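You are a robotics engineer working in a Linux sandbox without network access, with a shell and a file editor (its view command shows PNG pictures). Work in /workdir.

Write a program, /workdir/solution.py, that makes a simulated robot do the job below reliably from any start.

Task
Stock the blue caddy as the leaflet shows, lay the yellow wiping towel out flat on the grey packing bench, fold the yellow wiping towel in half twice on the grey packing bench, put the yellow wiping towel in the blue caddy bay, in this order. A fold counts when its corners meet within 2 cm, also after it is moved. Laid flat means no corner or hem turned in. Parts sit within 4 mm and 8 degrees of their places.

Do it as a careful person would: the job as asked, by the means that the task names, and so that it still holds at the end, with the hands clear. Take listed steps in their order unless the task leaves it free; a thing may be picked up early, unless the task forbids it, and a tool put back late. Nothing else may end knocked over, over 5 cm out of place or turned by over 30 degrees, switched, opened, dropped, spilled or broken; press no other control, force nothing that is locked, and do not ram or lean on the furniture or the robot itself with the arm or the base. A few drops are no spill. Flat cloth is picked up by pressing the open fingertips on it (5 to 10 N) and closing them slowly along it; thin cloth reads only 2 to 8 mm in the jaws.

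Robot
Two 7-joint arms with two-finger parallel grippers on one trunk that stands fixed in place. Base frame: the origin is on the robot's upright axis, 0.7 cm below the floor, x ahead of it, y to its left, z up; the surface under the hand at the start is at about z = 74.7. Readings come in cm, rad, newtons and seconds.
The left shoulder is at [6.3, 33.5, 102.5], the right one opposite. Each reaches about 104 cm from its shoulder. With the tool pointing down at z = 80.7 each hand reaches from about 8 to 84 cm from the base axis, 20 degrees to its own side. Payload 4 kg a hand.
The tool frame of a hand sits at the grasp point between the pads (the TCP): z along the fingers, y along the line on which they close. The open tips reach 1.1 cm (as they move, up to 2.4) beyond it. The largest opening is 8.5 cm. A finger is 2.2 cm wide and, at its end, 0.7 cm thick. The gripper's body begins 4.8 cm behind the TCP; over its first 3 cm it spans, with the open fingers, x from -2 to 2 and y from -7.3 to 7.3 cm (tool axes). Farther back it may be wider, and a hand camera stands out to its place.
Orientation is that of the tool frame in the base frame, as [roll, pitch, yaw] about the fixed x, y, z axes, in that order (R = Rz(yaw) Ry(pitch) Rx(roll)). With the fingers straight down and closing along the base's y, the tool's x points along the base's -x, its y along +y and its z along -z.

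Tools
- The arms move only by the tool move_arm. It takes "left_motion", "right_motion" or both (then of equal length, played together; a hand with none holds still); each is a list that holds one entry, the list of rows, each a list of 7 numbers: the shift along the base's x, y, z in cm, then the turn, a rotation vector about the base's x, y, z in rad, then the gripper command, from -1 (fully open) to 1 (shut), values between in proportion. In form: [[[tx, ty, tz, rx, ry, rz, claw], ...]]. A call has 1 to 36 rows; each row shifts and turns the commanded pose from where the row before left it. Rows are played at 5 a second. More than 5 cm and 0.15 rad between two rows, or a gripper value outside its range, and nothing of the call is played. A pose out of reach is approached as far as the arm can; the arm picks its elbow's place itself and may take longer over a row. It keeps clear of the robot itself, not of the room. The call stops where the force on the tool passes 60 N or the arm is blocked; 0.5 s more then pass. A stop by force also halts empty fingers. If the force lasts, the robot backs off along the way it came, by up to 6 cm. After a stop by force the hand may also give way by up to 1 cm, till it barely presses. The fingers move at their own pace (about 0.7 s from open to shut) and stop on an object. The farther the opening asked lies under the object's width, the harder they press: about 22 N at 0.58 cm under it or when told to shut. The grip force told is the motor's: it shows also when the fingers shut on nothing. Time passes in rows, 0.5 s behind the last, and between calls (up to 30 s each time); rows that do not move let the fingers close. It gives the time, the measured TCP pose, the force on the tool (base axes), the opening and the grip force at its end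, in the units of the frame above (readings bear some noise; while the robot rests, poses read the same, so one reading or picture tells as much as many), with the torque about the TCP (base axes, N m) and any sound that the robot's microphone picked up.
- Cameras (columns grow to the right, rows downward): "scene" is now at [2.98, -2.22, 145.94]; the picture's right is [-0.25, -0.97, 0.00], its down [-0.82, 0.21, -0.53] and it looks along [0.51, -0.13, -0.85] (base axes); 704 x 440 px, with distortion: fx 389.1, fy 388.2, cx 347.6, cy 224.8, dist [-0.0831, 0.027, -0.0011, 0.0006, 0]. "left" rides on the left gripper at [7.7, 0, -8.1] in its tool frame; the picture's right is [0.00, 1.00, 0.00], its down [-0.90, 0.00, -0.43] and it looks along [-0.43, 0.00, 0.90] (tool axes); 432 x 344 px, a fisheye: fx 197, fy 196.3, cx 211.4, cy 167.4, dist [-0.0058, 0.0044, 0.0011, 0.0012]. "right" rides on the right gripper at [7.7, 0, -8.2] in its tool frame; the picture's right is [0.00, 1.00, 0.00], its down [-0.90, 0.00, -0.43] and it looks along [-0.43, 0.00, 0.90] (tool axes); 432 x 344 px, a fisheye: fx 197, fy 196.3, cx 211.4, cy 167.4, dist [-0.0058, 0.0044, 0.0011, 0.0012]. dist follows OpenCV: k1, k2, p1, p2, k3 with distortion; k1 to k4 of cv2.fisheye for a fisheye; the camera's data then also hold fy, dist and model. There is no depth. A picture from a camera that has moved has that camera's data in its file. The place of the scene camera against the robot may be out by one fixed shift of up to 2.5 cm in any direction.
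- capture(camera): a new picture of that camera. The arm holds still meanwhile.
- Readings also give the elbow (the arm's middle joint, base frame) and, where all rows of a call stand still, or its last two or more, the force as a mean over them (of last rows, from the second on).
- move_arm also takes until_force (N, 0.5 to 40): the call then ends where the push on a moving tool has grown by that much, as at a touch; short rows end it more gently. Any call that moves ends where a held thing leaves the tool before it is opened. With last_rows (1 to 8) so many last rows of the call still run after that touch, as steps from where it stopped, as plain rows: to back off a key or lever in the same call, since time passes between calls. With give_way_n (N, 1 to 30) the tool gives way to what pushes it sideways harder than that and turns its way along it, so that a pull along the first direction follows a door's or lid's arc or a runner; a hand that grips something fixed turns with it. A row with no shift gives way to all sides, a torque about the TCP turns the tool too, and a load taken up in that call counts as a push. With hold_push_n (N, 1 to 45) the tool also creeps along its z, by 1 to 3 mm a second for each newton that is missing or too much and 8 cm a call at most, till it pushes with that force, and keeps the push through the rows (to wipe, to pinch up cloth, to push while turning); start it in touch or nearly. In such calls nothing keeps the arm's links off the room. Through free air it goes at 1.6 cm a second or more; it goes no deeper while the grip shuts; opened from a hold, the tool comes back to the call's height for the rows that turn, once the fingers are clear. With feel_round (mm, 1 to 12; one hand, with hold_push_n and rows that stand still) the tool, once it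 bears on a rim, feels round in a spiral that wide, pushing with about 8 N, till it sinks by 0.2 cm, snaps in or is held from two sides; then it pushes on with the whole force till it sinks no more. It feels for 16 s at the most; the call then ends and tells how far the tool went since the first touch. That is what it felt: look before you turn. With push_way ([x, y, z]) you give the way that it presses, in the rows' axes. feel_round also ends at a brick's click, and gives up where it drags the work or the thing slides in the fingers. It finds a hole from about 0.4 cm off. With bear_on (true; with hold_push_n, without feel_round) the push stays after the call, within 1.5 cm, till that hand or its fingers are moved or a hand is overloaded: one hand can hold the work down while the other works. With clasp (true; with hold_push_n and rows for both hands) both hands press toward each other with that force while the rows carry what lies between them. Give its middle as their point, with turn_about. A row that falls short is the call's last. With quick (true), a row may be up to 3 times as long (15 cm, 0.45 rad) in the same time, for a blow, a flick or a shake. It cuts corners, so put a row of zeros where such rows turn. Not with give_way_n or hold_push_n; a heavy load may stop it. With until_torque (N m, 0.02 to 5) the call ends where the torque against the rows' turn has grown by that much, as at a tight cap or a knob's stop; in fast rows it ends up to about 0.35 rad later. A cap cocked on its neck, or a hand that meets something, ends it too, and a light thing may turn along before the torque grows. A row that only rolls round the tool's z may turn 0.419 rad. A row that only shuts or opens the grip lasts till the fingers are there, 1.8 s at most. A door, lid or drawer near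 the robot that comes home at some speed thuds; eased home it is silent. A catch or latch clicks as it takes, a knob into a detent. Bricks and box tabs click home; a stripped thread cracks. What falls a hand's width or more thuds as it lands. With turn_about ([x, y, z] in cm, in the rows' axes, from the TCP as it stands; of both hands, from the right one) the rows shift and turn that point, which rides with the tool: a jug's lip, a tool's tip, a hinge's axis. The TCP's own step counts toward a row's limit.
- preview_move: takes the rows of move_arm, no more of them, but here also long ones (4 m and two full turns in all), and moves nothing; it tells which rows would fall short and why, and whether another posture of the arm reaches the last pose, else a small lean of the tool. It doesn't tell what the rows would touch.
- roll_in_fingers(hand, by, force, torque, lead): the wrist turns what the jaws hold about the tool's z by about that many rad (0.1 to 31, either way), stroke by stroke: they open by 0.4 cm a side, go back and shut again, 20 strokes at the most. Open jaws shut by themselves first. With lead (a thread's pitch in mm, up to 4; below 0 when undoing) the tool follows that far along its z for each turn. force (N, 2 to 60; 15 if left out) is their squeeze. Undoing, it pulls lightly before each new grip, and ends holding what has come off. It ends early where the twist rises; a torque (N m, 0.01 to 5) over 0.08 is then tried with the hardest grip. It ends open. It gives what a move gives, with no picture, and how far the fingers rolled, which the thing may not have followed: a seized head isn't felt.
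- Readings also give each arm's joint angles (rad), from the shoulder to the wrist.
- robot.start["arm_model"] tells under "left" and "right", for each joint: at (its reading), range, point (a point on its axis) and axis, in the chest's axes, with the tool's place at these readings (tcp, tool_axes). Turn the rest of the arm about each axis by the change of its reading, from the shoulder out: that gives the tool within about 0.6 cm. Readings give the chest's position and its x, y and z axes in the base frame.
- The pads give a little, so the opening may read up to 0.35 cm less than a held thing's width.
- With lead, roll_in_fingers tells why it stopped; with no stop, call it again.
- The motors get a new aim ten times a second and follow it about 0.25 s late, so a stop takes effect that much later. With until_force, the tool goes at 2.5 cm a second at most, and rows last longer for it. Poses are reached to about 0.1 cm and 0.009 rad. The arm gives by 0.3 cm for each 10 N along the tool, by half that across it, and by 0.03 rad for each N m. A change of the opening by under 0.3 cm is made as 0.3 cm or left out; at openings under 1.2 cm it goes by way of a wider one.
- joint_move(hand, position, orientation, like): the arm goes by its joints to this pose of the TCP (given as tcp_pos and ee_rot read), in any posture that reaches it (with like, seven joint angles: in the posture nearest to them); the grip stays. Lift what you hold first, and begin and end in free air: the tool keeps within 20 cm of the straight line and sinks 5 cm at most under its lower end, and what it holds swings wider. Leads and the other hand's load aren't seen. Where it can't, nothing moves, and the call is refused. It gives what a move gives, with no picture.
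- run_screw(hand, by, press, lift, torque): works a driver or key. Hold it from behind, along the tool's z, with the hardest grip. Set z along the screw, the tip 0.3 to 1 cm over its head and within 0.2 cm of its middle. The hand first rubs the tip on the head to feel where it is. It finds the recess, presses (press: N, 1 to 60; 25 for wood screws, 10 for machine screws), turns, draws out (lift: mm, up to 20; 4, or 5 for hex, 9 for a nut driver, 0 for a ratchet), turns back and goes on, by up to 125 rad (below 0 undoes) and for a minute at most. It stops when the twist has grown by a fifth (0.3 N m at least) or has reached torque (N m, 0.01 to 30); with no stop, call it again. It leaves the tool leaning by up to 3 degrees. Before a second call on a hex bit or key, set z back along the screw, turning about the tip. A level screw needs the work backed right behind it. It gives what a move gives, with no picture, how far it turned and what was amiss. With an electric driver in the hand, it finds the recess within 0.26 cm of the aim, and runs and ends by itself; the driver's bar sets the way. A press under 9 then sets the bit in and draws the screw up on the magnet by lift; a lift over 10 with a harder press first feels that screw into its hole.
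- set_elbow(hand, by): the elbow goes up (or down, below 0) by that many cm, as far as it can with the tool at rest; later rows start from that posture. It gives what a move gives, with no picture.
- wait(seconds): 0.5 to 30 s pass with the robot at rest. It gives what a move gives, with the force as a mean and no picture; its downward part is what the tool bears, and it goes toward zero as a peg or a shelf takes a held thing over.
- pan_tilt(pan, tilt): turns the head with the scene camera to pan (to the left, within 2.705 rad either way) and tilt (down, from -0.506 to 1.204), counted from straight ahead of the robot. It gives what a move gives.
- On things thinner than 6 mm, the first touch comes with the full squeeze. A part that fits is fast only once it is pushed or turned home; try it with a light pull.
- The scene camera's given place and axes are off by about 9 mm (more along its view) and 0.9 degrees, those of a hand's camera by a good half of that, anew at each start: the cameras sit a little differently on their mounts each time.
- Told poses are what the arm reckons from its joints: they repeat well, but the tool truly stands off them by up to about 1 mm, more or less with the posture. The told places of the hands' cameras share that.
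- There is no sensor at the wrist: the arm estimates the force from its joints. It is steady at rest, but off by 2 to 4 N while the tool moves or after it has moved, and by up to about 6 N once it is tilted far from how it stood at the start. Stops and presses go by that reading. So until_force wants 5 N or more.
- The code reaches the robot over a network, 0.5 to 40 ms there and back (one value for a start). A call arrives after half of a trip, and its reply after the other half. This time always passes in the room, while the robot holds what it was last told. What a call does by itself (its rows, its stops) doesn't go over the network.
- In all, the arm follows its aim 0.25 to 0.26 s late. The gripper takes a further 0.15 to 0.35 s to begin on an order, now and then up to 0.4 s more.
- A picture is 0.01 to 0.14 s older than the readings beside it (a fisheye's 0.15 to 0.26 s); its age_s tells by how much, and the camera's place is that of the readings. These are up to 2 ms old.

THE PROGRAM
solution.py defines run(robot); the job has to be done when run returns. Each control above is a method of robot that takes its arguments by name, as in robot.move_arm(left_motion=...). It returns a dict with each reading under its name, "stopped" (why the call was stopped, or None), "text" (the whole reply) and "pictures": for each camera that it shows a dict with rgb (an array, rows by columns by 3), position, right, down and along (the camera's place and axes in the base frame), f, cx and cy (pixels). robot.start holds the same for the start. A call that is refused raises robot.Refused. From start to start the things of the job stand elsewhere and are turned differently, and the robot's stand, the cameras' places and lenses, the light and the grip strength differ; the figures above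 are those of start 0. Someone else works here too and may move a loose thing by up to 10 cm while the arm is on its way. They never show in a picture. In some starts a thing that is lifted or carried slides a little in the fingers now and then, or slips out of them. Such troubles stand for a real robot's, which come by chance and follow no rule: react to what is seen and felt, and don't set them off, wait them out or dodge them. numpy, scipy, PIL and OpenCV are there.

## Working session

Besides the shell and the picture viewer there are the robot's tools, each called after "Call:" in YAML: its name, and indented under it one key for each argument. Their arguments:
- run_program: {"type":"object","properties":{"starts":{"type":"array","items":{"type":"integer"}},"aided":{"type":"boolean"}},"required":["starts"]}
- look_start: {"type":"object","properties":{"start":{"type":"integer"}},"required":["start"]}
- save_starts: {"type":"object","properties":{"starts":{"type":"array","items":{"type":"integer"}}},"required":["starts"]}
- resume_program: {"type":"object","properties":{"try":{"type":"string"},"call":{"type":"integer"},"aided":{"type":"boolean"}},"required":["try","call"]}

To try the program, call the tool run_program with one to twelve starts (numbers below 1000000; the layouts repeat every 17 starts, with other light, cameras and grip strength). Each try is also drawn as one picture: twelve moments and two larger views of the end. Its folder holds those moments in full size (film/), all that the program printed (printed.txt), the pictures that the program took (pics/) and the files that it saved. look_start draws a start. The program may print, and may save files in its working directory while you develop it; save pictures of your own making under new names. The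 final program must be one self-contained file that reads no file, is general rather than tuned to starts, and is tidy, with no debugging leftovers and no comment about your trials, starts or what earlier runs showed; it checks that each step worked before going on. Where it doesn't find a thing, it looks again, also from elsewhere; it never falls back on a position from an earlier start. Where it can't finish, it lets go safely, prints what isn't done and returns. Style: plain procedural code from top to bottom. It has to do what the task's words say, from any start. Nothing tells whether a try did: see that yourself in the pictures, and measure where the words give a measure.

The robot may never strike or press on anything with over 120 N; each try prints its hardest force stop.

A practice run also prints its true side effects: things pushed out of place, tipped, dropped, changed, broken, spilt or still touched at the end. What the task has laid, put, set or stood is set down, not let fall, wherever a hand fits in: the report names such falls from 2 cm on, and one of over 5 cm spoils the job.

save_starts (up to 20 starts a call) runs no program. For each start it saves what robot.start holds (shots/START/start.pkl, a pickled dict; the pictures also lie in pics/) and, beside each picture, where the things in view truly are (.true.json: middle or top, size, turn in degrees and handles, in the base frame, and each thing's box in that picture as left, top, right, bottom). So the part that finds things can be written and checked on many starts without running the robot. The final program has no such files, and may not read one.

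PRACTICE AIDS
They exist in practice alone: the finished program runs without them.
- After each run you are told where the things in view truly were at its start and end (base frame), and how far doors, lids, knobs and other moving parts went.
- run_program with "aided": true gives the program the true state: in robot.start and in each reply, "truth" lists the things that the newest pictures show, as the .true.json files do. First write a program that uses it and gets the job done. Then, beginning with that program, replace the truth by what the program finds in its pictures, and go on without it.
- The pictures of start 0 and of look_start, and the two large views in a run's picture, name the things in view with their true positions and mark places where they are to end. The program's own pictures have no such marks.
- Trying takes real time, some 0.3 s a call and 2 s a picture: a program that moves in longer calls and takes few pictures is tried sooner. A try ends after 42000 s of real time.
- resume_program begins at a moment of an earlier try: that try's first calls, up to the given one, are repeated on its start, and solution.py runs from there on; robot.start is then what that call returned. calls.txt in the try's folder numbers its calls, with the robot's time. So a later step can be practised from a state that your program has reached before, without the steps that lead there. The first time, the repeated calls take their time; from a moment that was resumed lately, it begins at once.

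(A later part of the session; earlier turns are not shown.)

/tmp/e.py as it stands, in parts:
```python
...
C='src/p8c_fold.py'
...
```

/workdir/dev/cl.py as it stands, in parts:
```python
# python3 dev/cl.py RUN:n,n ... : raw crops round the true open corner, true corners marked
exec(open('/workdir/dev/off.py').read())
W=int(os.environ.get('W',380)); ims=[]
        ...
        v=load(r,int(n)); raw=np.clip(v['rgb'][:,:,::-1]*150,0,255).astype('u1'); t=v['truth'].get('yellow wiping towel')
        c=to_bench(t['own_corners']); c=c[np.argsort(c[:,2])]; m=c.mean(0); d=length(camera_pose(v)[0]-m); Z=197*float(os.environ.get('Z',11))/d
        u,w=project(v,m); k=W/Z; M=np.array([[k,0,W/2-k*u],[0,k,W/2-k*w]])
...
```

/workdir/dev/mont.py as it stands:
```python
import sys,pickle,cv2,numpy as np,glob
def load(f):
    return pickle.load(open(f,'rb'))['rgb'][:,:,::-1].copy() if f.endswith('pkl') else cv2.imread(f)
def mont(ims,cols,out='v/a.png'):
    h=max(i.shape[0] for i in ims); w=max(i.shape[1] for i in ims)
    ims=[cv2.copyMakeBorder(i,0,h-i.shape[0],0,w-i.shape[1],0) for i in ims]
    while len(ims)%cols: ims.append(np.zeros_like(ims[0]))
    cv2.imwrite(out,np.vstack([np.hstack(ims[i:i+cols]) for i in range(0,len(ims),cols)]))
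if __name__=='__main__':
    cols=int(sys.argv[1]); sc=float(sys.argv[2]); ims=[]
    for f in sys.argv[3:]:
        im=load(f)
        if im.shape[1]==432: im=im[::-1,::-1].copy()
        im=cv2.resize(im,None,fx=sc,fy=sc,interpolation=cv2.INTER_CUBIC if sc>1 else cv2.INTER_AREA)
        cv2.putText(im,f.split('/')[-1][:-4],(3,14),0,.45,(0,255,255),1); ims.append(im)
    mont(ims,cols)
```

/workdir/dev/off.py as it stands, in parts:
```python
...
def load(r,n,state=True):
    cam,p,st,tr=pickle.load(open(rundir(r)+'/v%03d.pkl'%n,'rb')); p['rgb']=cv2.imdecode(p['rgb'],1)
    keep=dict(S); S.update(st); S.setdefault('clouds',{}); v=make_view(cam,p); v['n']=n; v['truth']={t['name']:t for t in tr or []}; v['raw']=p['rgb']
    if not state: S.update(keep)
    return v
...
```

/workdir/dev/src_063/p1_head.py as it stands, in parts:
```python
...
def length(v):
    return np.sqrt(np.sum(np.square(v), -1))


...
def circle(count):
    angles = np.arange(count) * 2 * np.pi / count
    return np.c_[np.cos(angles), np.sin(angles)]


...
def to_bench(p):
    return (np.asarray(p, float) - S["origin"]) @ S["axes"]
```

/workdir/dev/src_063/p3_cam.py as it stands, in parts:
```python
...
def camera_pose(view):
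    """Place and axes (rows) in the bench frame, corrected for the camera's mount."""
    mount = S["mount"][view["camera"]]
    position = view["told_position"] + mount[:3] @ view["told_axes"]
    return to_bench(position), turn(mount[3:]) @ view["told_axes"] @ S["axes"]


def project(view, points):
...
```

Call:
run_program:
  starts: [140,141,142,143,144,145,146,147,148,149,150,138]
  aided: true

```text
start 140: the program ran to its end; ended at 1088 s after 491 calls; force stops 0; side effects: none; picture: runs/063_start140/film.png
truly, at the start (base frame, cm): soda wash bottle middle [62.4, 48.5, 80.4], turned -87.0 degrees; top-up water bottle middle [62.8, 40.9, 81.4], turned -87.0 degrees; terminal grease tub middle [54.4, 48.0, 77.3], turned -87.0 degrees; bulb hydrometer middle [54.8, 40.4, 81.8], turned -87.0 degrees; spare fuse tube middle [46.4, 47.6, 78.0], turned -87.0 degrees; plus post adapter middle [73.7, 35.5, 76.5], turned 34.0 degrees; minus post adapter middle [31.5, 40.0, 76.5], turned 2.0 degrees; terminal brush middle [38.8, 39.5, 78.9], turned -87.0 degrees; yellow wiping towel middle [54.7, -3.1, 76.0], its own corners [[53.2, -7.1, 74.4], [44.5, -2.6, 74.4], [50.6, 5.2, 76.4], [64.5, -14.3, 74.4]], 30% lying open; grey packing bench top [74.4, -12.9, 74.1], turned -86.0 degrees; blue caddy bay top [46.8, 22.4, 74.6], turned -86.0 degrees; supplies stand middle [50.6, 44.0, 75.1], turned -87.0 degrees; blue call-out caddy middle [52.3, 22.8, 75.9], turned -86.0 degrees; blue work t-shirt middle [57.6, -35.5, 78.2], its own corners (two of the hem, then the upper outer ends) [[61.0, -21.6, 74.3], [59.5, -35.4, 74.3], [49.4, -27.5, 74.4], [65.0, -28.0, 74.2]], the middle of its top edge [57.8, -49.4, 75.0], 13% lying open
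truly, at the end (base frame, cm): soda wash bottle middle [65.5, 21.1, 80.4], turned 0.0 degrees; top-up water bottle middle [64.9, 31.3, 81.4], turned -86.0 degrees; terminal grease tub middle [66.0, 15.8, 77.3], turned -88.0 degrees; bulb hydrometer middle [65.3, 25.9, 81.8], turned -87.0 degrees; spare fuse tube middle [60.4, 15.5, 78.0], turned -87.0 degrees; plus post adapter middle [59.3, 30.8, 77.0], turned 31.0 degrees; minus post adapter middle [59.7, 25.9, 77.0], turned -108.0 degrees; terminal brush middle [60.1, 20.5, 78.9], turned -86.0 degrees; yellow wiping towel middle [46.1, 23.0, 75.8], its own corners [[53.4, 14.9, 74.9], [53.8, 14.5, 75.5], [53.7, 14.1, 76.0], [52.8, 14.9, 76.7]], 26% lying open; grey packing bench top [74.4, -12.9, 74.1], turned -86.0 degrees; blue caddy bay top [46.8, 22.3, 74.6], turned -86.0 degrees; supplies stand middle [50.6, 44.0, 75.1], turned -87.0 degrees; blue work t-shirt middle [57.6, -35.5, 78.2], its own corners (two of the hem, then the upper outer ends) [[61.3, -21.9, 74.3], [59.5, -35.4, 74.3], [49.4, -27.5, 74.4], [65.0, -28.0, 74.2]], the middle of its top edge [57.8, -49.4, 75.0], 13% lying open; blue call-out caddy middle [52.3, 22.7, 75.9], turned -86.0 degrees
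soda bottle: the fingers lost their hold; looking again
The caddy is stocked, and the towel lies folded in its bay.

start 141: the program ran to its end; ended at 1858 s after 772 calls; force stops 0; side effects: none; picture: runs/063_start141/film.png
truly, at the start (base frame, cm): soda wash bottle middle [75.1, 48.1, 78.9], turned -31.0 degrees; top-up water bottle middle [63.2, 50.7, 80.4], turned -77.0 degrees; terminal grease tub middle [53.7, 56.3, 76.3], turned -77.0 degrees; bulb hydrometer middle [70.4, 63.5, 80.3], turned 100.0 degrees; spare fuse tube middle [34.7, 43.6, 76.5], turned -173.0 degrees; plus post adapter middle [47.6, 47.1, 76.0], turned -77.0 degrees; minus post adapter middle [38.1, 52.7, 76.0], turned -77.0 degrees; terminal brush middle [32.7, 51.7, 77.4], turned -46.0 degrees; yellow wiping towel middle [62.3, 5.6, 75.0], its own corners [[61.5, 1.5, 73.4], [52.2, 4.5, 73.4], [57.0, 13.2, 75.4], [73.8, -3.9, 73.4]], 30% lying open; grey packing bench top [83.3, -1.0, 73.1], turned -77.0 degrees; blue caddy bay top [50.6, 29.6, 73.6], turned -77.0 degrees; supplies stand middle [50.6, 51.7, 74.1], turned -77.0 degrees; blue call-out caddy middle [56.0, 30.8, 74.9], turned -77.0 degrees
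truly, at the end (base frame, cm): soda wash bottle middle [69.4, 31.1, 79.4], turned 29.0 degrees; top-up water bottle middle [67.2, 41.1, 80.4], turned -77.0 degrees; terminal grease tub middle [70.6, 25.9, 76.3], turned -88.0 degrees; bulb hydrometer middle [68.4, 35.8, 80.8], turned 101.0 degrees; spare fuse tube middle [65.2, 24.7, 77.0], turned -173.0 degrees; plus post adapter middle [61.7, 39.9, 76.0], turned -77.0 degrees; minus post adapter middle [62.9, 35.1, 76.0], turned 178.0 degrees; terminal brush middle [63.9, 29.9, 77.9], turned -46.0 degrees; yellow wiping towel middle [50.3, 29.8, 74.8], its own corners [[59.9, 23.7, 74.4], [58.7, 23.6, 73.9], [59.9, 24.9, 75.6], [60.0, 23.0, 74.9]], 26% lying open; grey packing bench top [83.3, -1.0, 73.1], turned -77.0 degrees; blue caddy bay top [50.7, 29.6, 73.6], turned -77.0 degrees; supplies stand middle [50.6, 51.7, 74.1], turned -77.0 degrees; blue call-out caddy middle [56.0, 30.8, 74.9], turned -77.0 degrees; blue work t-shirt middle [70.2, -25.9, 77.2], its own corners (two of the hem, then the upper outer ends) [[69.9, -11.8, 73.3], [72.0, -25.5, 73.2], [60.8, -19.2, 73.3], [76.3, -17.4, 73.2]], the middle of its top edge [72.5, -39.7, 74.0], 13% lying open
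towel: its second fold is not even; beginning anew
The caddy is stocked, and the towel lies folded in its bay.

start 142: the program ran to its end; ended at 873 s after 406 calls; force stops 0; side effects: none; picture: runs/063_start142/film.png
truly, at the start (base frame, cm): soda wash bottle middle [54.9, 60.2, 80.7], turned -82.0 degrees; top-up water bottle middle [56.0, 52.7, 81.7], turned -82.0 degrees; terminal grease tub middle [73.5, 63.9, 77.1], turned -81.0 degrees; bulb hydrometer middle [47.4, 60.3, 82.1], turned -15.0 degrees; spare fuse tube middle [69.9, 46.6, 77.8], turned -4.0 degrees; plus post adapter middle [40.1, 50.4, 77.3], turned -82.0 degrees; minus post adapter middle [25.4, 52.8, 76.8], turned 109.0 degrees; terminal brush middle [26.8, 45.8, 78.7], turned 154.0 degrees; yellow wiping towel middle [51.2, 7.9, 76.3], its own corners [[50.0, 3.8, 74.7], [41.0, 7.7, 74.7], [46.6, 15.9, 76.7], [61.8, -2.6, 74.7]], 30% lying open; grey packing bench top [71.6, -0.5, 74.4], turned -82.0 degrees; blue caddy bay top [41.7, 32.8, 74.9], turned -82.0 degrees; supplies stand middle [43.5, 54.7, 75.4], turned -82.0 degrees; blue call-out caddy middle [47.0, 33.5, 76.2], turned -82.0 degrees; blue work t-shirt middle [56.3, -24.2, 78.5], its own corners (two of the hem, then the upper outer ends) [[58.8, -10.2, 74.6], [58.1, -24.0, 74.6], [47.6, -16.8, 74.7], [63.1, -16.2, 74.5]], the middle of its top edge [57.4, -38.1, 75.3], 13% lying open
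truly, at the end (base frame, cm): soda wash bottle middle [60.5, 32.7, 80.7], turned -82.0 degrees; top-up water bottle middle [59.2, 42.8, 81.7], turned -81.0 degrees; terminal grease tub middle [61.2, 27.4, 77.6], turned -81.0 degrees; bulb hydrometer middle [59.8, 37.6, 82.1], turned -16.0 degrees; spare fuse tube middle [55.6, 26.7, 78.3], turned -4.0 degrees; plus post adapter middle [53.5, 42.0, 77.3], turned -82.0 degrees; minus post adapter middle [54.1, 37.1, 77.3], turned 34.0 degrees; terminal brush middle [54.9, 32.0, 79.2], turned 154.0 degrees; yellow wiping towel middle [41.1, 33.1, 76.1], its own corners [[49.0, 26.1, 75.2], [49.5, 25.7, 75.8], [49.6, 25.1, 76.4], [49.2, 26.1, 77.0]], 26% lying open; grey packing bench top [71.6, -0.5, 74.4], turned -82.0 degrees; blue caddy bay top [41.7, 32.8, 74.9], turned -82.0 degrees; supplies stand middle [43.5, 54.7, 75.4], turned -82.0 degrees; blue call-out caddy middle [47.0, 33.5, 76.2], turned -82.0 degrees; blue work t-shirt middle [56.3, -24.2, 78.5], its own corners (two of the hem, then the upper outer ends) [[58.6, -10.2, 74.6], [58.1, -24.0, 74.6], [47.5, -16.8, 74.6], [63.1, -16.2, 74.5]], the middle of its top edge [57.4, -38.1, 75.3], 13% lying open
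The caddy is stocked, and the towel lies folded in its bay.

start 143: the program ran to its end; ended at 1073 s after 498 calls; force stops 0; side effects: none; picture: runs/063_start143/film.png
truly, at the start (base frame, cm): soda wash bottle middle [60.0, 38.9, 80.9], turned -93.0 degrees; top-up water bottle middle [59.6, 31.3, 81.9], turned -93.0 degrees; terminal grease tub middle [76.1, 28.0, 77.4], turned -142.0 degrees; bulb hydrometer middle [52.5, 40.4, 82.4], turned -109.0 degrees; spare fuse tube middle [30.1, 39.0, 78.0], turned 70.0 degrees; plus post adapter middle [48.0, 44.7, 77.1], turned 176.0 degrees; minus post adapter middle [37.6, 44.8, 77.1], turned 48.0 degrees; terminal brush middle [35.6, 32.7, 79.5], turned -93.0 degrees; yellow wiping towel middle [46.1, -11.7, 76.6], its own corners [[44.2, -15.4, 75.0], [36.1, -9.9, 75.0], [43.2, -2.9, 76.9], [54.5, -24.0, 75.0]], 30% lying open; grey packing bench top [64.5, -23.9, 74.7], turned -93.0 degrees; blue caddy bay top [41.7, 14.6, 75.2], turned -93.0 degrees; supplies stand middle [47.8, 35.8, 75.6], turned -93.0 degrees; blue call-out caddy middle [47.1, 14.3, 76.5], turned -93.0 degrees; blue work t-shirt middle [44.9, -44.1, 78.8], its own corners (two of the hem, then the upper outer ends) [[50.0, -30.8, 74.9], [46.7, -44.3, 74.8], [37.8, -35.1, 74.9], [53.1, -37.6, 74.8]], the middle of its top edge [43.3, -58.0, 75.6], 13% lying open
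truly, at the end (base frame, cm): soda wash bottle middle [60.1, 11.0, 80.9], turned -94.0 degrees; top-up water bottle middle [60.7, 21.1, 81.9], turned -93.0 degrees; terminal grease tub middle [60.0, 5.5, 77.9], turned -147.0 degrees; bulb hydrometer middle [60.4, 15.8, 82.4], turned -109.0 degrees; spare fuse tube middle [54.3, 6.1, 78.5], turned 70.0 degrees; plus post adapter middle [55.1, 21.6, 77.6], turned -179.0 degrees; minus post adapter middle [54.9, 16.5, 77.6], turned -12.0 degrees; terminal brush middle [54.5, 11.2, 79.5], turned -93.0 degrees; yellow wiping towel middle [41.7, 15.2, 76.4], its own corners [[48.8, 7.0, 75.5], [49.4, 6.6, 76.1], [49.0, 6.1, 76.6], [48.7, 8.4, 78.8]], 25% lying open; grey packing bench top [64.5, -23.9, 74.7], turned -93.0 degrees; blue caddy bay top [41.7, 14.6, 75.2], turned -93.0 degrees; blue work t-shirt middle [44.9, -44.1, 78.8], its own corners (two of the hem, then the upper outer ends) [[50.0, -30.8, 74.8], [46.7, -44.3, 74.8], [37.8, -35.1, 74.9], [53.1, -37.6, 74.8]], the middle of its top edge [43.3, -58.0, 75.6], 13% lying open; supplies stand middle [47.8, 35.8, 75.6], turned -93.0 degrees; blue call-out caddy middle [47.1, 14.3, 76.5], turned -93.0 degrees
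plus adapter: the plus adapter is not where it was; looking again
The caddy is stocked, and the towel lies folded in its bay.

start 144: the program ran to its end; ended at 1561 s after 665 calls; force stops 0; side effects: none; picture: runs/063_start144/film.png
truly, at the start (base frame, cm): soda wash bottle middle [53.9, 48.1, 79.6], turned -86.0 degrees; top-up water bottle middle [54.4, 40.5, 80.6], turned -86.0 degrees; terminal grease tub middle [71.0, 45.3, 76.1], turned 164.0 degrees; bulb hydrometer middle [45.9, 46.3, 81.1], turned -62.0 degrees; spare fuse tube middle [45.7, 52.5, 76.7], turned -132.0 degrees; plus post adapter middle [25.9, 35.0, 75.8], turned -1.0 degrees; minus post adapter middle [62.7, 45.2, 75.8], turned -85.0 degrees; terminal brush middle [24.4, 46.8, 77.7], turned 51.0 degrees; yellow wiping towel middle [46.2, -3.8, 75.3], its own corners [[44.8, -7.7, 73.7], [36.1, -3.2, 73.7], [42.2, 4.6, 75.6], [56.0, -15.0, 73.7]], 30% lying open; grey packing bench top [65.9, -13.7, 73.4], turned -86.0 degrees; blue caddy bay top [38.6, 21.8, 73.9], turned -86.0 degrees; supplies stand middle [42.2, 43.6, 74.3], turned -86.0 degrees; blue call-out caddy middle [44.1, 22.1, 75.2], turned -86.0 degrees
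truly, at the end (base frame, cm): soda wash bottle middle [57.5, 20.4, 79.6], turned -86.0 degrees; top-up water bottle middle [56.8, 30.6, 80.6], turned -85.0 degrees; terminal grease tub middle [57.9, 15.0, 76.6], turned 164.0 degrees; bulb hydrometer middle [57.1, 25.3, 81.1], turned -62.0 degrees; spare fuse tube middle [52.2, 14.7, 77.2], turned 168.0 degrees; plus post adapter middle [51.2, 30.2, 76.3], turned -121.0 degrees; minus post adapter middle [51.6, 25.3, 76.3], turned -87.0 degrees; terminal brush middle [51.8, 19.9, 78.2], turned -39.0 degrees; yellow wiping towel middle [38.2, 22.2, 75.0], its own corners [[46.1, 13.8, 75.4], [45.5, 14.5, 75.9], [45.7, 14.5, 74.2], [46.3, 14.0, 74.8]], 26% lying open; grey packing bench top [65.9, -13.7, 73.4], turned -86.0 degrees; blue caddy bay top [38.6, 21.8, 73.9], turned -86.0 degrees; blue work t-shirt middle [48.9, -36.1, 77.5], its own corners (two of the hem, then the upper outer ends) [[52.1, -22.3, 73.5], [50.7, -36.1, 73.5], [40.7, -28.0, 73.6], [56.3, -28.7, 73.5]], the middle of its top edge [49.0, -50.1, 74.3], 13% lying open; supplies stand middle [42.2, 43.6, 74.3], turned -86.0 degrees; blue call-out caddy middle [44.1, 22.1, 75.2], turned -86.0 degrees
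grease tub: the grease tub is not where it was; looking again
towel: its second fold is not even; beginning anew
The caddy is stocked, and the towel lies folded in its bay.

start 145: the program ran to its end; ended at 1129 s after 526 calls; force stops 0; side effects: none; picture: runs/063_start145/film.png
truly, at the start (base frame, cm): soda wash bottle middle [87.8, 36.8, 78.9], turned -174.0 degrees; top-up water bottle middle [66.4, 44.0, 80.4], turned -90.0 degrees; terminal grease tub middle [58.4, 51.5, 76.3], turned -90.0 degrees; bulb hydrometer middle [83.3, 42.9, 80.3], turned 78.0 degrees; spare fuse tube middle [36.9, 56.0, 76.5], turned 176.0 degrees; plus post adapter middle [50.4, 43.8, 76.0], turned -90.0 degrees; minus post adapter middle [56.9, 56.6, 75.5], turned -132.0 degrees; terminal brush middle [36.0, 43.7, 77.4], turned 118.0 degrees; yellow wiping towel middle [55.8, 0.2, 75.0], its own corners [[54.1, -3.6, 73.4], [45.7, 1.3, 73.4], [52.3, 8.7, 75.4], [64.9, -11.6, 73.4]], 30% lying open; grey packing bench top [74.9, -10.8, 73.1], turned -90.0 degrees; blue caddy bay top [49.6, 26.1, 73.6], turned -90.0 degrees; supplies stand middle [54.4, 47.7, 74.1], turned -90.0 degrees; blue call-out caddy middle [55.1, 26.2, 74.9], turned -90.0 degrees; blue work t-shirt middle [56.7, -32.3, 77.2], its own corners (two of the hem, then the upper outer ends) [[61.0, -18.7, 73.3], [58.5, -32.3, 73.2], [49.0, -23.8, 73.4], [64.5, -25.3, 73.2]], the middle of its top edge [55.9, -46.2, 74.0], 13% lying open
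truly, at the end (base frame, cm): soda wash bottle middle [68.4, 23.7, 79.4], turned -144.0 degrees; top-up water bottle middle [68.3, 33.8, 80.4], turned -89.0 degrees; terminal grease tub middle [68.3, 18.2, 76.3], turned -101.0 degrees; bulb hydrometer middle [68.3, 28.4, 80.8], turned 78.0 degrees; spare fuse tube middle [62.8, 18.2, 77.0], turned 130.0 degrees; plus post adapter middle [62.5, 33.8, 76.0], turned -90.0 degrees; minus post adapter middle [62.7, 28.7, 76.0], turned -177.0 degrees; terminal brush middle [62.7, 23.5, 77.9], turned 123.0 degrees; yellow wiping towel middle [49.4, 26.5, 74.8], its own corners [[56.1, 17.9, 73.9], [56.7, 17.3, 74.5], [56.3, 17.0, 75.0], [55.0, 18.0, 75.7]], 26% lying open; grey packing bench top [74.9, -10.8, 73.1], turned -90.0 degrees; blue caddy bay top [49.6, 26.1, 73.6], turned -89.0 degrees; supplies stand middle [54.4, 47.7, 74.1], turned -90.0 degrees; blue call-out caddy middle [55.1, 26.1, 74.9], turned -89.0 degrees; blue work t-shirt middle [56.7, -32.3, 77.2], its own corners (two of the hem, then the upper outer ends) [[61.4, -18.8, 73.3], [58.5, -32.3, 73.2], [49.0, -23.8, 73.4], [64.5, -25.3, 73.2]], the middle of its top edge [55.9, -46.2, 74.0], 13% lying open
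grease tub: the fingers lost their hold; looking again
The caddy is stocked, and the towel lies folded in its bay.

start 146: the program ran to its end; ended at 2290 s after 916 calls; force stops 0; side effects: none; picture: runs/063_start146/film.png
truly, at the start (base frame, cm): soda wash bottle middle [44.5, 72.1, 79.9], turned 62.0 degrees; top-up water bottle middle [55.6, 86.9, 80.4], turned 60.0 degrees; terminal grease tub middle [33.6, 74.6, 76.8], turned -59.0 degrees; bulb hydrometer middle [37.5, 68.1, 81.3], turned -59.0 degrees; spare fuse tube middle [26.7, 70.4, 77.5], turned -59.0 degrees; plus post adapter middle [58.2, 72.2, 76.0], turned 17.0 degrees; minus post adapter middle [18.0, 70.3, 76.0], turned 21.0 degrees; terminal brush middle [18.3, 56.6, 77.9], turned -132.0 degrees; yellow wiping towel middle [57.7, 29.2, 75.5], its own corners [[58.3, 25.1, 73.9], [48.5, 25.0, 73.9], [50.3, 34.7, 75.9], [71.6, 23.8, 73.9]], 30% lying open; grey packing bench top [79.8, 29.6, 73.6], turned -59.0 degrees; blue caddy bay top [39.1, 48.3, 74.1], turned -59.0 degrees; blue call-out caddy middle [43.8, 51.1, 75.4], turned -59.0 degrees; supplies stand middle [32.1, 69.2, 74.6], turned -59.0 degrees
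truly, at the end (base frame, cm): soda wash bottle middle [56.4, 55.8, 79.9], turned 47.0 degrees; top-up water bottle middle [51.2, 64.5, 80.9], turned -16.0 degrees; terminal grease tub middle [59.1, 51.2, 76.8], turned -70.0 degrees; bulb hydrometer middle [53.9, 59.8, 81.3], turned -59.0 degrees; spare fuse tube middle [54.3, 48.4, 77.5], turned -58.0 degrees; plus post adapter middle [46.2, 61.6, 76.5], turned 32.0 degrees; minus post adapter middle [48.8, 57.3, 76.5], turned -39.0 degrees; terminal brush middle [51.5, 52.8, 78.4], turned -177.0 degrees; yellow wiping towel middle [39.7, 49.2, 75.3], its own corners [[50.1, 47.9, 76.1], [49.8, 46.4, 74.4], [50.6, 47.0, 74.9], [51.4, 46.9, 75.3]], 25% lying open; grey packing bench top [79.8, 29.6, 73.6], turned -59.0 degrees; blue caddy bay top [39.1, 48.3, 74.1], turned -59.0 degrees; supplies stand middle [32.1, 69.2, 74.6], turned -59.0 degrees; blue call-out caddy middle [43.7, 51.2, 75.4], turned -59.0 degrees
towel: its second fold is not even; beginning anew
towel: its second fold is not even; beginning anew
towel: the left hand did not get the towel; looking again
The caddy is stocked, and the towel lies folded in its bay.

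start 147: the program ran to its end; ended at 1138 s after 528 calls; force stops 0; side effects: none; picture: runs/063_start147/film.png
truly, at the start (base frame, cm): soda wash bottle middle [65.2, 55.4, 80.6], turned 165.0 degrees; top-up water bottle middle [75.6, 47.4, 81.6], turned -157.0 degrees; terminal grease tub middle [49.4, 51.3, 78.0], turned -78.0 degrees; bulb hydrometer middle [50.9, 43.8, 82.5], turned -78.0 degrees; spare fuse tube middle [41.5, 49.6, 78.7], turned -78.0 degrees; plus post adapter middle [33.6, 48.1, 77.7], turned -24.0 degrees; minus post adapter middle [29.5, 52.3, 77.2], turned -100.0 degrees; terminal brush middle [35.2, 40.6, 79.6], turned -78.0 degrees; yellow wiping towel middle [55.6, 0.5, 76.7], its own corners [[54.6, -3.5, 75.1], [45.4, -0.2, 75.1], [50.5, 8.3, 77.0], [66.7, -9.4, 75.1]], 30% lying open; grey packing bench top [76.3, -6.8, 74.8], turned -79.0 degrees; blue caddy bay top [44.8, 24.9, 75.3], turned -79.0 degrees; supplies stand middle [46.2, 46.7, 75.8], turned -78.0 degrees; blue call-out caddy middle [50.2, 26.0, 76.6], turned -79.0 degrees
truly, at the end (base frame, cm): soda wash bottle middle [63.7, 25.8, 81.1], turned 165.0 degrees; top-up water bottle middle [61.7, 35.9, 82.1], turned -172.0 degrees; terminal grease tub middle [64.6, 20.6, 78.0], turned -91.0 degrees; bulb hydrometer middle [62.8, 30.7, 82.5], turned -78.0 degrees; spare fuse tube middle [59.1, 19.6, 78.7], turned -78.0 degrees; plus post adapter middle [56.2, 34.9, 77.7], turned -54.0 degrees; minus post adapter middle [57.1, 29.9, 77.7], turned -144.0 degrees; terminal brush middle [58.0, 24.6, 79.6], turned -68.0 degrees; yellow wiping towel middle [43.3, 25.9, 76.5], its own corners [[52.3, 19.5, 77.3], [51.0, 18.2,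 75.6], [51.5, 18.4, 76.2], [51.7, 17.9, 76.8]], 26% lying open; grey packing bench top [76.3, -6.8, 74.8], turned -79.0 degrees; blue caddy bay top [44.8, 24.9, 75.3], turned -79.0 degrees; supplies stand middle [46.2, 46.7, 75.8], turned -78.0 degrees; blue call-out caddy middle [50.2, 26.0, 76.6], turned -79.0 degrees; blue work t-shirt middle [62.3, -31.2, 78.9], its own corners (two of the hem, then the upper outer ends) [[63.7, -17.2, 75.0], [64.1, -30.9, 74.9], [53.2, -24.3, 75.1], [68.7, -22.9, 74.9]], the middle of its top edge [64.1, -45.1, 75.7], 13% lying open
brush: the fingers lost their hold; looking again
The caddy is stocked, and the towel lies folded in its bay.

start 148: the program ran to its end; ended at 1011 s after 479 calls; force stops 0; side effects: none; picture: runs/063_start148/film.png
truly, at the start (base frame, cm): soda wash bottle middle [49.6, 57.0, 79.6], turned 48.0 degrees; top-up water bottle middle [59.2, 50.9, 80.6], turned -78.0 degrees; terminal grease tub middle [77.2, 54.3, 76.0], turned 114.0 degrees; bulb hydrometer middle [41.5, 55.4, 81.0], turned -9.0 degrees; spare fuse tube middle [67.2, 60.3, 76.7], turned 97.0 degrees; plus post adapter middle [43.6, 47.7, 76.2], turned -78.0 degrees; minus post adapter middle [30.7, 41.2, 75.7], turned -7.0 degrees; terminal brush middle [28.8, 52.2, 77.6], turned 116.0 degrees; yellow wiping towel middle [57.4, 5.9, 75.3], its own corners [[56.5, 1.8, 73.6], [47.3, 5.1, 73.6], [52.3, 13.6, 75.6], [68.7, -3.9, 73.6]], 30% lying open; grey packing bench top [78.3, -1.1, 73.4], turned -78.0 degrees; blue caddy bay top [46.3, 30.1, 73.8], turned -78.0 degrees; supplies stand middle [46.7, 52.2, 74.3], turned -78.0 degrees; blue call-out caddy middle [51.6, 31.3, 75.1], turned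 -78.0 degrees
truly, at the end (base frame, cm): soda wash bottle middle [65.2, 31.2, 79.6], turned 48.0 degrees; top-up water bottle middle [63.0, 41.3, 80.6], turned -79.0 degrees; terminal grease tub middle [66.2, 26.2, 76.5], turned 130.0 degrees; bulb hydrometer middle [64.2, 36.2, 81.0], turned -9.0 degrees; spare fuse tube middle [60.6, 24.9, 77.2], turned 97.0 degrees; plus post adapter middle [57.4, 40.2, 76.2], turned -78.0 degrees; minus post adapter middle [58.5, 35.4, 76.2], turned -66.0 degrees; terminal brush middle [59.7, 30.2, 78.1], turned 116.0 degrees; yellow wiping towel middle [45.7, 30.4, 75.0], its own corners [[54.6, 24.1, 75.9], [54.6, 22.4, 75.2], [53.9, 23.3, 74.7], [53.5, 23.1, 74.2]], 26% lying open; grey packing bench top [78.3, -1.1, 73.4], turned -78.0 degrees; blue caddy bay top [46.3, 30.1, 73.8], turned -78.0 degrees; supplies stand middle [46.7, 52.2, 74.3], turned -78.0 degrees; blue call-out caddy middle [51.6, 31.2, 75.1], turned -78.0 degrees; blue work t-shirt middle [64.6, -25.7, 77.4], its own corners (two of the hem, then the upper outer ends) [[63.5, -10.8, 73.5], [66.4, -25.4, 73.5], [55.4, -18.9, 73.5], [70.9, -17.3, 73.4]], the middle of its top edge [66.7, -39.6, 74.2], 13% lying open
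The caddy is stocked, and the towel lies folded in its bay.

start 149: the program ran to its end; ended at 258 s after 110 calls; force stops 0; side effects: none; picture: runs/063_start149/film.png
truly, at the start (base frame, cm): soda wash bottle middle [96.1, -5.8, 80.0], turned -30.0 degrees; top-up water bottle middle [108.2, -8.5, 81.0], turned 10.0 degrees; terminal grease tub middle [87.0, 13.5, 77.4], turned -123.0 degrees; bulb hydrometer middle [82.8, 7.2, 81.9], turned -123.0 degrees; spare fuse tube middle [80.3, 17.9, 78.1], turned -123.0 degrees; plus post adapter middle [65.5, 21.2, 76.6], turned 120.0 degrees; minus post adapter middle [72.0, 28.2, 76.6], turned 151.0 degrees; terminal brush middle [69.5, 16.0, 79.0], turned -123.0 degrees; yellow wiping towel middle [56.3, -27.7, 76.1], its own corners [[52.8, -29.9, 74.5], [48.5, -21.1, 74.5], [58.1, -18.6, 76.5], [57.3, -42.5, 74.5]], 30% lying open; grey packing bench top [66.0, -47.4, 74.2], turned -123.0 degrees; blue caddy bay top [65.6, -2.7, 74.7], turned -123.0 degrees; blue work t-shirt middle [39.0, -55.1, 78.3], its own corners (two of the hem, then the upper outer ends) [[50.1, -46.2, 74.4], [40.4, -56.1, 74.4], [37.3, -43.7, 74.5], [49.3, -53.6, 74.3]], the middle of its top edge [30.6, -66.3, 75.1], 13% lying open; blue call-out caddy middle [70.2, -5.7, 76.0], turned -123.0 degrees
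truly, at the end (base frame, cm): soda wash bottle middle [96.1, -5.8, 80.0], turned -30.0 degrees; top-up water bottle middle [108.2, -8.5, 81.0], turned 10.0 degrees; terminal grease tub middle [87.0, 13.5, 77.4], turned -123.0 degrees; bulb hydrometer middle [82.3, -11.1, 81.9], turned -123.0 degrees; spare fuse tube middle [80.3, 17.9, 78.1], turned -123.0 degrees; plus post adapter middle [65.5, 21.2, 76.6], turned 120.0 degrees; minus post adapter middle [72.0, 28.2, 76.6], turned 151.0 degrees; terminal brush middle [69.5, 16.0, 79.0], turned -123.0 degrees; yellow wiping towel middle [56.3, -27.7, 76.1], its own corners [[52.8, -29.9, 74.5], [48.5, -21.1, 74.5], [58.1, -18.6, 76.5], [57.3, -42.5, 74.5]], 30% lying open; grey packing bench top [66.0, -47.4, 74.2], turned -123.0 degrees; blue caddy bay top [65.6, -2.7, 74.7], turned -123.0 degrees; supplies stand middle [81.6, 12.6, 75.2], turned -123.0 degrees; blue call-out caddy middle [70.2, -5.7, 76.0], turned -123.0 degrees; blue work t-shirt middle [39.0, -55.1, 78.3], its own corners (two of the hem, then the upper outer ends) [[50.1, -46.2, 74.4], [40.4, -56.1, 74.4], [37.3, -43.7, 74.5], [49.3, -53.6, 74.3]], the middle of its top edge [30.6, -66.3, 75.1], 13% lying open
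water bottle: the water bottle cannot be reached or has no room round it; looking again
water bottle: the water bottle cannot be reached or has no room round it; looking again
water bottle: the water bottle cannot be reached or has no room round it; looking again
Stopped, as the water bottle cannot be reached or has no room round it.  Not done: stocking the water bottle, stocking the grease tub, stocking the soda bottle, stocking the minus adapter, stocking the plus adapter, stocking the fuse tube, stocking the brush, folding and stowing the towel.

start 150: the program ran to its end; ended at 911 s after 425 calls; force stops 0; side effects: none; picture: runs/063_start150/film.png
truly, at the start (base frame, cm): soda wash bottle middle [67.9, 59.6, 79.1], turned 140.0 degrees; top-up water bottle middle [76.0, 58.5, 80.1], turned 36.0 degrees; terminal grease tub middle [51.3, 62.3, 76.6], turned -82.0 degrees; bulb hydrometer middle [52.4, 54.8, 81.1], turned -82.0 degrees; spare fuse tube middle [43.4, 61.2, 77.2], turned -82.0 degrees; plus post adapter middle [30.8, 59.1, 75.8], turned -115.0 degrees; minus post adapter middle [44.3, 66.5, 75.8], turned -167.0 degrees; terminal brush middle [30.0, 49.2, 77.7], turned 39.0 degrees; yellow wiping towel middle [55.5, 11.1, 75.3], its own corners [[54.4, 7.1, 73.7], [45.3, 10.9, 73.7], [50.9, 19.1, 75.6], [66.1, 0.6, 73.7]], 30% lying open; grey packing bench top [75.9, 2.7, 73.4], turned -82.0 degrees; blue caddy bay top [46.0, 36.0, 73.9], turned -82.0 degrees; supplies stand middle [47.9, 58.0, 74.3], turned -82.0 degrees; blue call-out caddy middle [51.4, 36.8, 75.2], turned -82.0 degrees
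truly, at the end (base frame, cm): soda wash bottle middle [64.9, 35.9, 79.6], turned 139.0 degrees; top-up water bottle middle [63.4, 46.3, 80.6], turned 4.0 degrees; terminal grease tub middle [65.5, 30.7, 76.6], turned -85.0 degrees; bulb hydrometer middle [64.1, 40.9, 81.1], turned -82.0 degrees; spare fuse tube middle [60.0, 30.1, 77.2], turned -82.0 degrees; plus post adapter middle [57.9, 45.3, 76.3], turned -145.0 degrees; minus post adapter middle [58.5, 40.4, 76.3], turned 149.0 degrees; terminal brush middle [59.2, 35.1, 78.2], turned 40.0 degrees; yellow wiping towel middle [45.6, 36.4, 75.1], its own corners [[53.5, 29.2, 74.2], [54.3, 29.0, 74.8], [54.0, 28.5, 75.3], [53.7, 29.2, 75.9]], 26% lying open; grey packing bench top [75.9, 2.7, 73.4], turned -82.0 degrees; blue caddy bay top [46.0, 36.0, 73.9], turned -82.0 degrees; supplies stand middle [47.9, 58.0, 74.3], turned -82.0 degrees; blue call-out caddy middle [51.4, 36.8, 75.2], turned -82.0 degrees; blue work t-shirt middle [60.7, -20.9, 77.5], its own corners (two of the hem, then the upper outer ends) [[63.0, -7.0, 73.6], [62.5, -20.7, 73.5], [51.9, -13.5, 73.6], [67.5, -13.0, 73.5]], the middle of its top edge [61.8, -34.8, 74.3], 13% lying open
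The caddy is stocked, and the towel lies folded in its bay.

start 138: the program ran to its end; ended at 990 s after 455 calls; force stops 0; side effects: none; picture: runs/063_start138/film.png
truly, at the start (base frame, cm): soda wash bottle middle [63.8, 44.8, 81.1], turned -100.0 degrees; top-up water bottle middle [83.6, 45.8, 81.6], turned -147.0 degrees; terminal grease tub middle [56.0, 52.6, 78.1], turned -88.0 degrees; bulb hydrometer middle [82.7, 53.9, 82.1], turned -138.0 degrees; spare fuse tube middle [34.0, 48.8, 78.2], turned 151.0 degrees; plus post adapter middle [48.2, 44.7, 77.8], turned -88.0 degrees; minus post adapter middle [33.1, 55.6, 77.3], turned 107.0 degrees; terminal brush middle [40.2, 44.5, 79.7], turned -88.0 degrees; yellow wiping towel middle [54.6, 1.2, 76.8], its own corners [[53.0, -2.7, 75.2], [44.5, 2.1, 75.2], [50.9, 9.7, 77.1], [64.0, -10.4, 75.2]], 30% lying open; grey packing bench top [73.9, -9.3, 74.9], turned -88.0 degrees; blue caddy bay top [47.8, 27.0, 75.4], turned -88.0 degrees; supplies stand middle [52.1, 48.6, 75.8], turned -88.0 degrees; blue call-out caddy middle [53.3, 27.2, 76.7], turned -88.0 degrees; blue work t-shirt middle [56.2, -31.2, 79.0], its own corners (two of the hem, then the upper outer ends) [[60.2, -17.5, 75.0], [58.0, -31.2, 75.0], [48.3, -22.9, 75.1], [63.8, -24.0, 75.0]], the middle of its top edge [55.8, -45.2, 75.8], 13% lying open
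truly, at the end (base frame, cm): soda wash bottle middle [66.6, 25.0, 81.1], turned -101.0 degrees; top-up water bottle middle [66.2, 35.1, 82.1], turned 168.0 degrees; terminal grease tub middle [66.6, 19.5, 78.1], turned -99.0 degrees; bulb hydrometer middle [66.3, 29.7, 82.6], turned -138.0 degrees; spare fuse tube middle [61.1, 19.4, 78.7], turned 149.0 degrees; plus post adapter middle [60.7, 34.9, 77.8], turned -88.0 degrees; minus post adapter middle [60.9, 30.0, 77.8], turned 47.0 degrees; terminal brush middle [61.0, 24.7, 79.7], turned -88.0 degrees; yellow wiping towel middle [46.5, 27.9, 76.5], its own corners [[54.3, 20.6, 77.4], [53.5, 19.3, 75.7], [53.7, 19.3, 76.3], [53.7, 18.8, 77.2]], 26% lying open; grey packing bench top [73.9, -9.3, 74.9], turned -88.0 degrees; blue caddy bay top [47.8, 27.0, 75.4], turned -88.0 degrees; supplies stand middle [52.1, 48.6, 75.8], turned -88.0 degrees; blue call-out caddy middle [53.3, 27.2, 76.7], turned -88.0 degrees; blue work t-shirt middle [56.2, -31.2, 79.0], its own corners (two of the hem, then the upper outer ends) [[59.8, -17.6, 75.0], [58.0, -31.2, 75.0], [48.3, -22.9, 75.1], [63.8, -24.0, 75.0]], the middle of its top edge [55.8, -45.2, 75.8], 13% lying open
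The caddy is stocked, and the towel lies folded in its bay.
```

```bash
cd /workdir; cp -r src dev/src_063; for r in runs/063_*; do echo "${r##*start}: $(grep -h "^RES [bBfn]" $r/log.txt | sed 's/RES //; s/\b0\././g;s/GAP/G/' | tr '\n' '|' | cut -c1-1000)"; done
```

```text
138: f1 far (.8 .3) near (.8 1.0)|b92 est1.7 x(.8 1.2 -.3) y(.3 .2 -.3) z(2.2) G 1.6|B96 est2.5 x(-.1 -.1 -2.5) y(.2 .3 .8) z(2.6) G 2.6|B99 est2.0 x(-.1 .1 -1.9) y(.2 .3 .9) z(2.6) G 2.1|B102 est1.8 x(.0 .5 -1.3) y(.2 .2 .8) z(2.6) G 1.9|
140: f1 far (.2 .6) near (.1 .4)|b115 est1.8 x(.3 .8 -.8) y(.6 .8 .5) z(2.2) G 1.6|B119 est1.8 x(.4 .7 -.8) y(.5 .3 -.3) z(2.6) G 1.7|B122 est1.5 x(.4 .7 -.4) y(.5 .3 -.5) z(2.6) G 1.4|B125 est1.2 x(.4 .8 -.0) y(.4 .2 -.6) z(2.6) G 1.2|
141: f1 far (.1 1.1) near (.0 .2)|b94 est1.9 x(.0 1.0 -.7) y(1.0 1.1 .9) z(2.0) G 1.7|b97 est3.4 x(.1 1.0 -1.6) y(1.1 1.1 2.7) z(1.6) G 3.2|b100 est3.2 x(.0 1.1 -1.5) y(1.0 1.1 2.6) z(1.6) G 3.0|b103 est3.1 x(.1 1.1 -1.2) y(1.1 1.1 2.6) z(1.6) G 2.9|f1 far (.4 1.0) near (.7 .4)|b129 est1.9 x(.4 .9 -.8) y(1.0 1.3 1.0) z(2.1) G 1.7|b132 est1.8 x(.4 .9 -.7) y(1.0 1.2 1.1) z(2.2) G 1.6|B136 est3.3 x(.1 .6 -2.7) y(1.1 1.1 1.5) z(2.5) G 3.3|B139 est2.4 x(.1 .6 -1.9) y(1.1 1.1 1.7) z(2.4) G 2.5|B142 est2.2 x(.2 .8 -1.6) y(1.2 1.2 1.7) z(2.5) G 2.4|B145 est2.1 x(.1 .8 -1.5) y(1.1 1.1 1.6) z(2.5) G 2.3|B148 est1.9 x(.2 .9 -1.0) y(1.2 1.1 1.5) z(2.6) G 1.9|
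142: f1 far (.5 .5) near (.1 .5)|b93 est1.7 x(.5 1.1 -.5) y(.5 .7 .7) z(2.2) G 1.6|B97 est1.7 x(.3 .8 -.9) y(.5 .5 .3) z(2.6) G 1.6|B100 est1.1 x(.5 1.1 .0) y(.4 .5 .2) z(2.6) G 1.2|
143: f1 far (.7 .7) near (.8 .3)|b122 est0.0 x(.7 1.1 -1.4) y(.7 .5 -.3) z(3.8) G 2.6|B126 est1.7 x(.4 .8 -1.7) y(.6 .2 -.4) z(4.2) G 2.5|B129 est0.0 x(.4 .9 -1.4) y(.6 .3 -.2) z(4.2) G 2.3|
144: f1 far (.5 .6) near (.3 .4)|b101 est2.8 x(.5 .9 -1.2) y(.6 .9 .1) z(3.6) G 2.2|b104 est2.7 x(.4 1.0 -1.0) y(.6 1.0 .3) z(3.6) G 2.1|b107 est2.3 x(.5 1.1 -1.1) y(.6 .9 .4) z(3.6) G 2.2|b110 est2.1 x(.6 1.1 -1.0) y(.6 .8 .4) z(3.6) G 2.1|f1 far (.8 .7) near (.2 .6)|b133 est1.3 x(.6 .6 -.5) y(.8 1.0 .4) z(2.1) G 1.2|B137 est1.4 x(.5 .7 -.7) y(.6 .4 .0) z(2.5) G 1.5|B140 est0.9 x(.5 .7 -.0) y(.6 .4 -.2) z(2.5) G .9|
145: f1 far (.5 .8) near (.1 .3)|b105 est5.3 x(.5 .8 -7.3) y(.8 .5 -.3) z(3.8) G 8.1|b108 est1.4 x(.6 .8 -.2) y(.8 .5 -.1) z(2.0) G 1.2|B112 est2.2 x(.5 .8 -1.1) y(.5 .2 -.7) z(2.6) G 2.1|B115 est2.0 x(.5 .8 -.7) y(.5 .2 -.9) z(2.6) G 1.9|B118 est1.9 x(.5 .8 -.5) y(.5 .2 -1.0) z(2.6) G 1.8|B121 est1.8 x(.5 .9 -.4) y(.5 .2 -1.0) z(2.6) G 1.8|B124 est1.7 x(.6 .9 -.1) y(.6 .2 -1.1) z(2.6) G 1.8|
146: f1 far (.9 .6) near (.7 1.1)|b86 est2.8 x(.9 1.4 -.9) y(.6 .6 .2) z(3.1) G 2.4|b89 est2.5 x(.9 1.5 -.5) y(.7 .6 .3) z(3.1) G 2.1|b92 est2.4 x(1.0 1.5 -.5) y(.5 .4 .4) z(3.0) G 2.1|b95 est2.1 x(1.0 1.6 -.4) y(.5 .3 .6) z(3.0) G 2.0|f1 far (.8 .2) near (.8 .7)|b121 est2.6 x(.9 1.6 -.8) y(.3 -.5 -.1) z(2.9) G 2.4|b124 est2.4 x(.9 1.6 -.4) y(.3 -.5 -.1) z(2.8) G 2.0|b127 est2.3 x(.8 1.5 -.3) y(.2 -.6 .2) z(2.6) G 1.9|b130 est2.2 x(.9 1.5 -.2) y(.2 -.6 .4) z(2.6) G 2.0|f1 far (.4 .9) near (.2 .3)|b162 est1.7 x(.3 .9 -.5) y(.9 1.5 .7) z(2.3) G 1.7|B166 est2.0 x(-.1 .2 -2.0) y(1.0 1.7 1.2) z(2.6) G 2.3|B169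 est1.5 x(-.2 .3 -1.4) y(.9 1.6 1.0) z(2.6) G 1.8|B172 est1.4 x(-.1 .4 -1.1) y(1.0 1.6 1.0) z(2.6) G 1.7|
147: f1 far (.5 .7) near (.5 .5)|b104 est1.8 x(.4 1.1 -.5) y(.6 .9 .3) z(2.2) G 1.7|B108 est2.6 x(-.1 .2 -2.1) y(.6 .8 1.5) z(2.4) G 2.5|B111 est2.5 x(-.1 .3 -1.8) y(.6 .7 1.6) z(2.2) G 2.4|B114 est2.3 x(-.1 .4 -1.4) y(.5 .6 1.5) z(2.6) G 2.1|B117 est2.3 x(-.0 .4 -1.4) y(.5 .6 1.6) z(2.5) G 2.1|B120 est2.0 x(-.1 .4 -1.0) y(.5 .6 1.5) z(2.6) G 1.8|
148: f1 far (.6 .6) near (.3 .3)|b89 est1.9 x(.7 1.3 -.3) y(.7 1.4 .7) z(2.2) G 1.9|b92 est1.8 x(.6 1.4 -.1) y(.6 1.3 .7) z(2.2) G 1.9|B96 est2.1 x(-.1 .6 -1.4) y(.4 .9 1.0) z(2.7) G 2.0|B99 est2.0 x(-.1 .7 -1.3) y(.4 .9 1.2) z(2.7) G 2.0|B102 est1.8 x(-.1 .8 -1.0) y(.4 .9 1.2) z(2.7) G 1.8|B105 est1.9 x(-.1 .8 -1.1) y(.4 .9 1.4) z(2.7) G 2.0|B108 est1.6 x(-.1 .9 -.7) y(.4 .9 1.3) z(2.7) G 1.7|
149: 
150: f1 far (.4 .8) near (.2 .2)|b89 est1.8 x(.3 .8 -.7) y(.9 .7 .5) z(2.2) G 1.6|B93 est1.7 x(.3 .8 -1.0) y(.8 .4 .3) z(2.7) G 1.7|B96 est1.5 x(.2 .7 -.8) y(.8 .4 .4) z(2.6) G 1.5|B99 est0.8 x(.3 .8 .0) y(.8 .4 .2) z(2.6) G .9|
```

```bash
cd /workdir && cat dev/cl.py | head -30; python3 - <<'E'
exec(open('/workdir/dev/off.py').read())
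ims=[];W=400
for r,ns in (('063_start143',(122,121,129,128)),('063_start144',(101,100)),('063_start146',(86,85)),('061_start134',(103,102)),('061_start135',(101,100))):
    for n in ns:
        v=load(r,n); t=v['truth']['yellow wiping towel']; C=to_bench(t['own_corners']); m=C.mean(0) if v['camera']=='left' else to_bench(t['centre']); k=W/(v['f']*(14 if v['camera']=='left' else 26)/length(camera_pose(v)[0]-m)); u,w=project(v,m)
        M=np.array([[k,0,W/2-k*u],[0,k,W/2-k*w]]); im=cv2.warpAffine(np.ascontiguousarray(v['raw'][:,:,::-1]),M,(W,W),flags=cv2.INTER_CUBIC)
        for i,q in enumerate(sorted(C.tolist(),key=lambda q:q[2])): cv2.circle(im,tuple((M@np.r_[project(v,np.array(q)),1]).astype(int).tolist()),2,[(255,0,0),(0,160,0),(0,0,255),(255,0,255)][i],-1)
        cv2.putText(im,r[-3:]+':%d'%n,(3,14),0,.45,(0,0,255),1); ims.append(im)
mont(ims,4)
E
```

```text
# python3 dev/cl.py RUN:n,n ... : raw crops round the true open corner, true corners marked
exec(open('/workdir/dev/off.py').read())
W=int(os.environ.get('W',380)); ims=[]
for a in sys.argv[1:]:
    r,ns=a.split(':')
    for n in ns.split(','):
        v=load(r,int(n)); raw=np.clip(v['rgb'][:,:,::-1]*150,0,255).astype('u1'); t=v['truth'].get('yellow wiping towel')
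        c=to_bench(t['own_corners']); c=c[np.argsort(c[:,2])]; m=c.mean(0); d=length(camera_pose(v)[0]-m); Z=197*float(os.environ.get('Z',11))/d
        u,w=project(v,m); k=W/Z; M=np.array([[k,0,W/2-k*u],[0,k,W/2-k*w]])
        im=cv2.warpAffine(raw,M,(W,W),flags=cv2.INTER_CUBIC); cv2.putText(im,r[:3]+'/'+r.split('start')[-1]+':'+n+' d%.0f'%d,(3,14),0,.45,(0,0,255),1)
        for i,q in enumerate(project(v,c)): cv2.circle(im,tuple(int(x) for x in M@[*q,1]),2,[(255,0,0),(0,160,0),(0,0,255),(255,0,255)][i],-1)
        ims.append(im)
mont(ims,min(len(ims),int(os.environ.get('C',4))))
```

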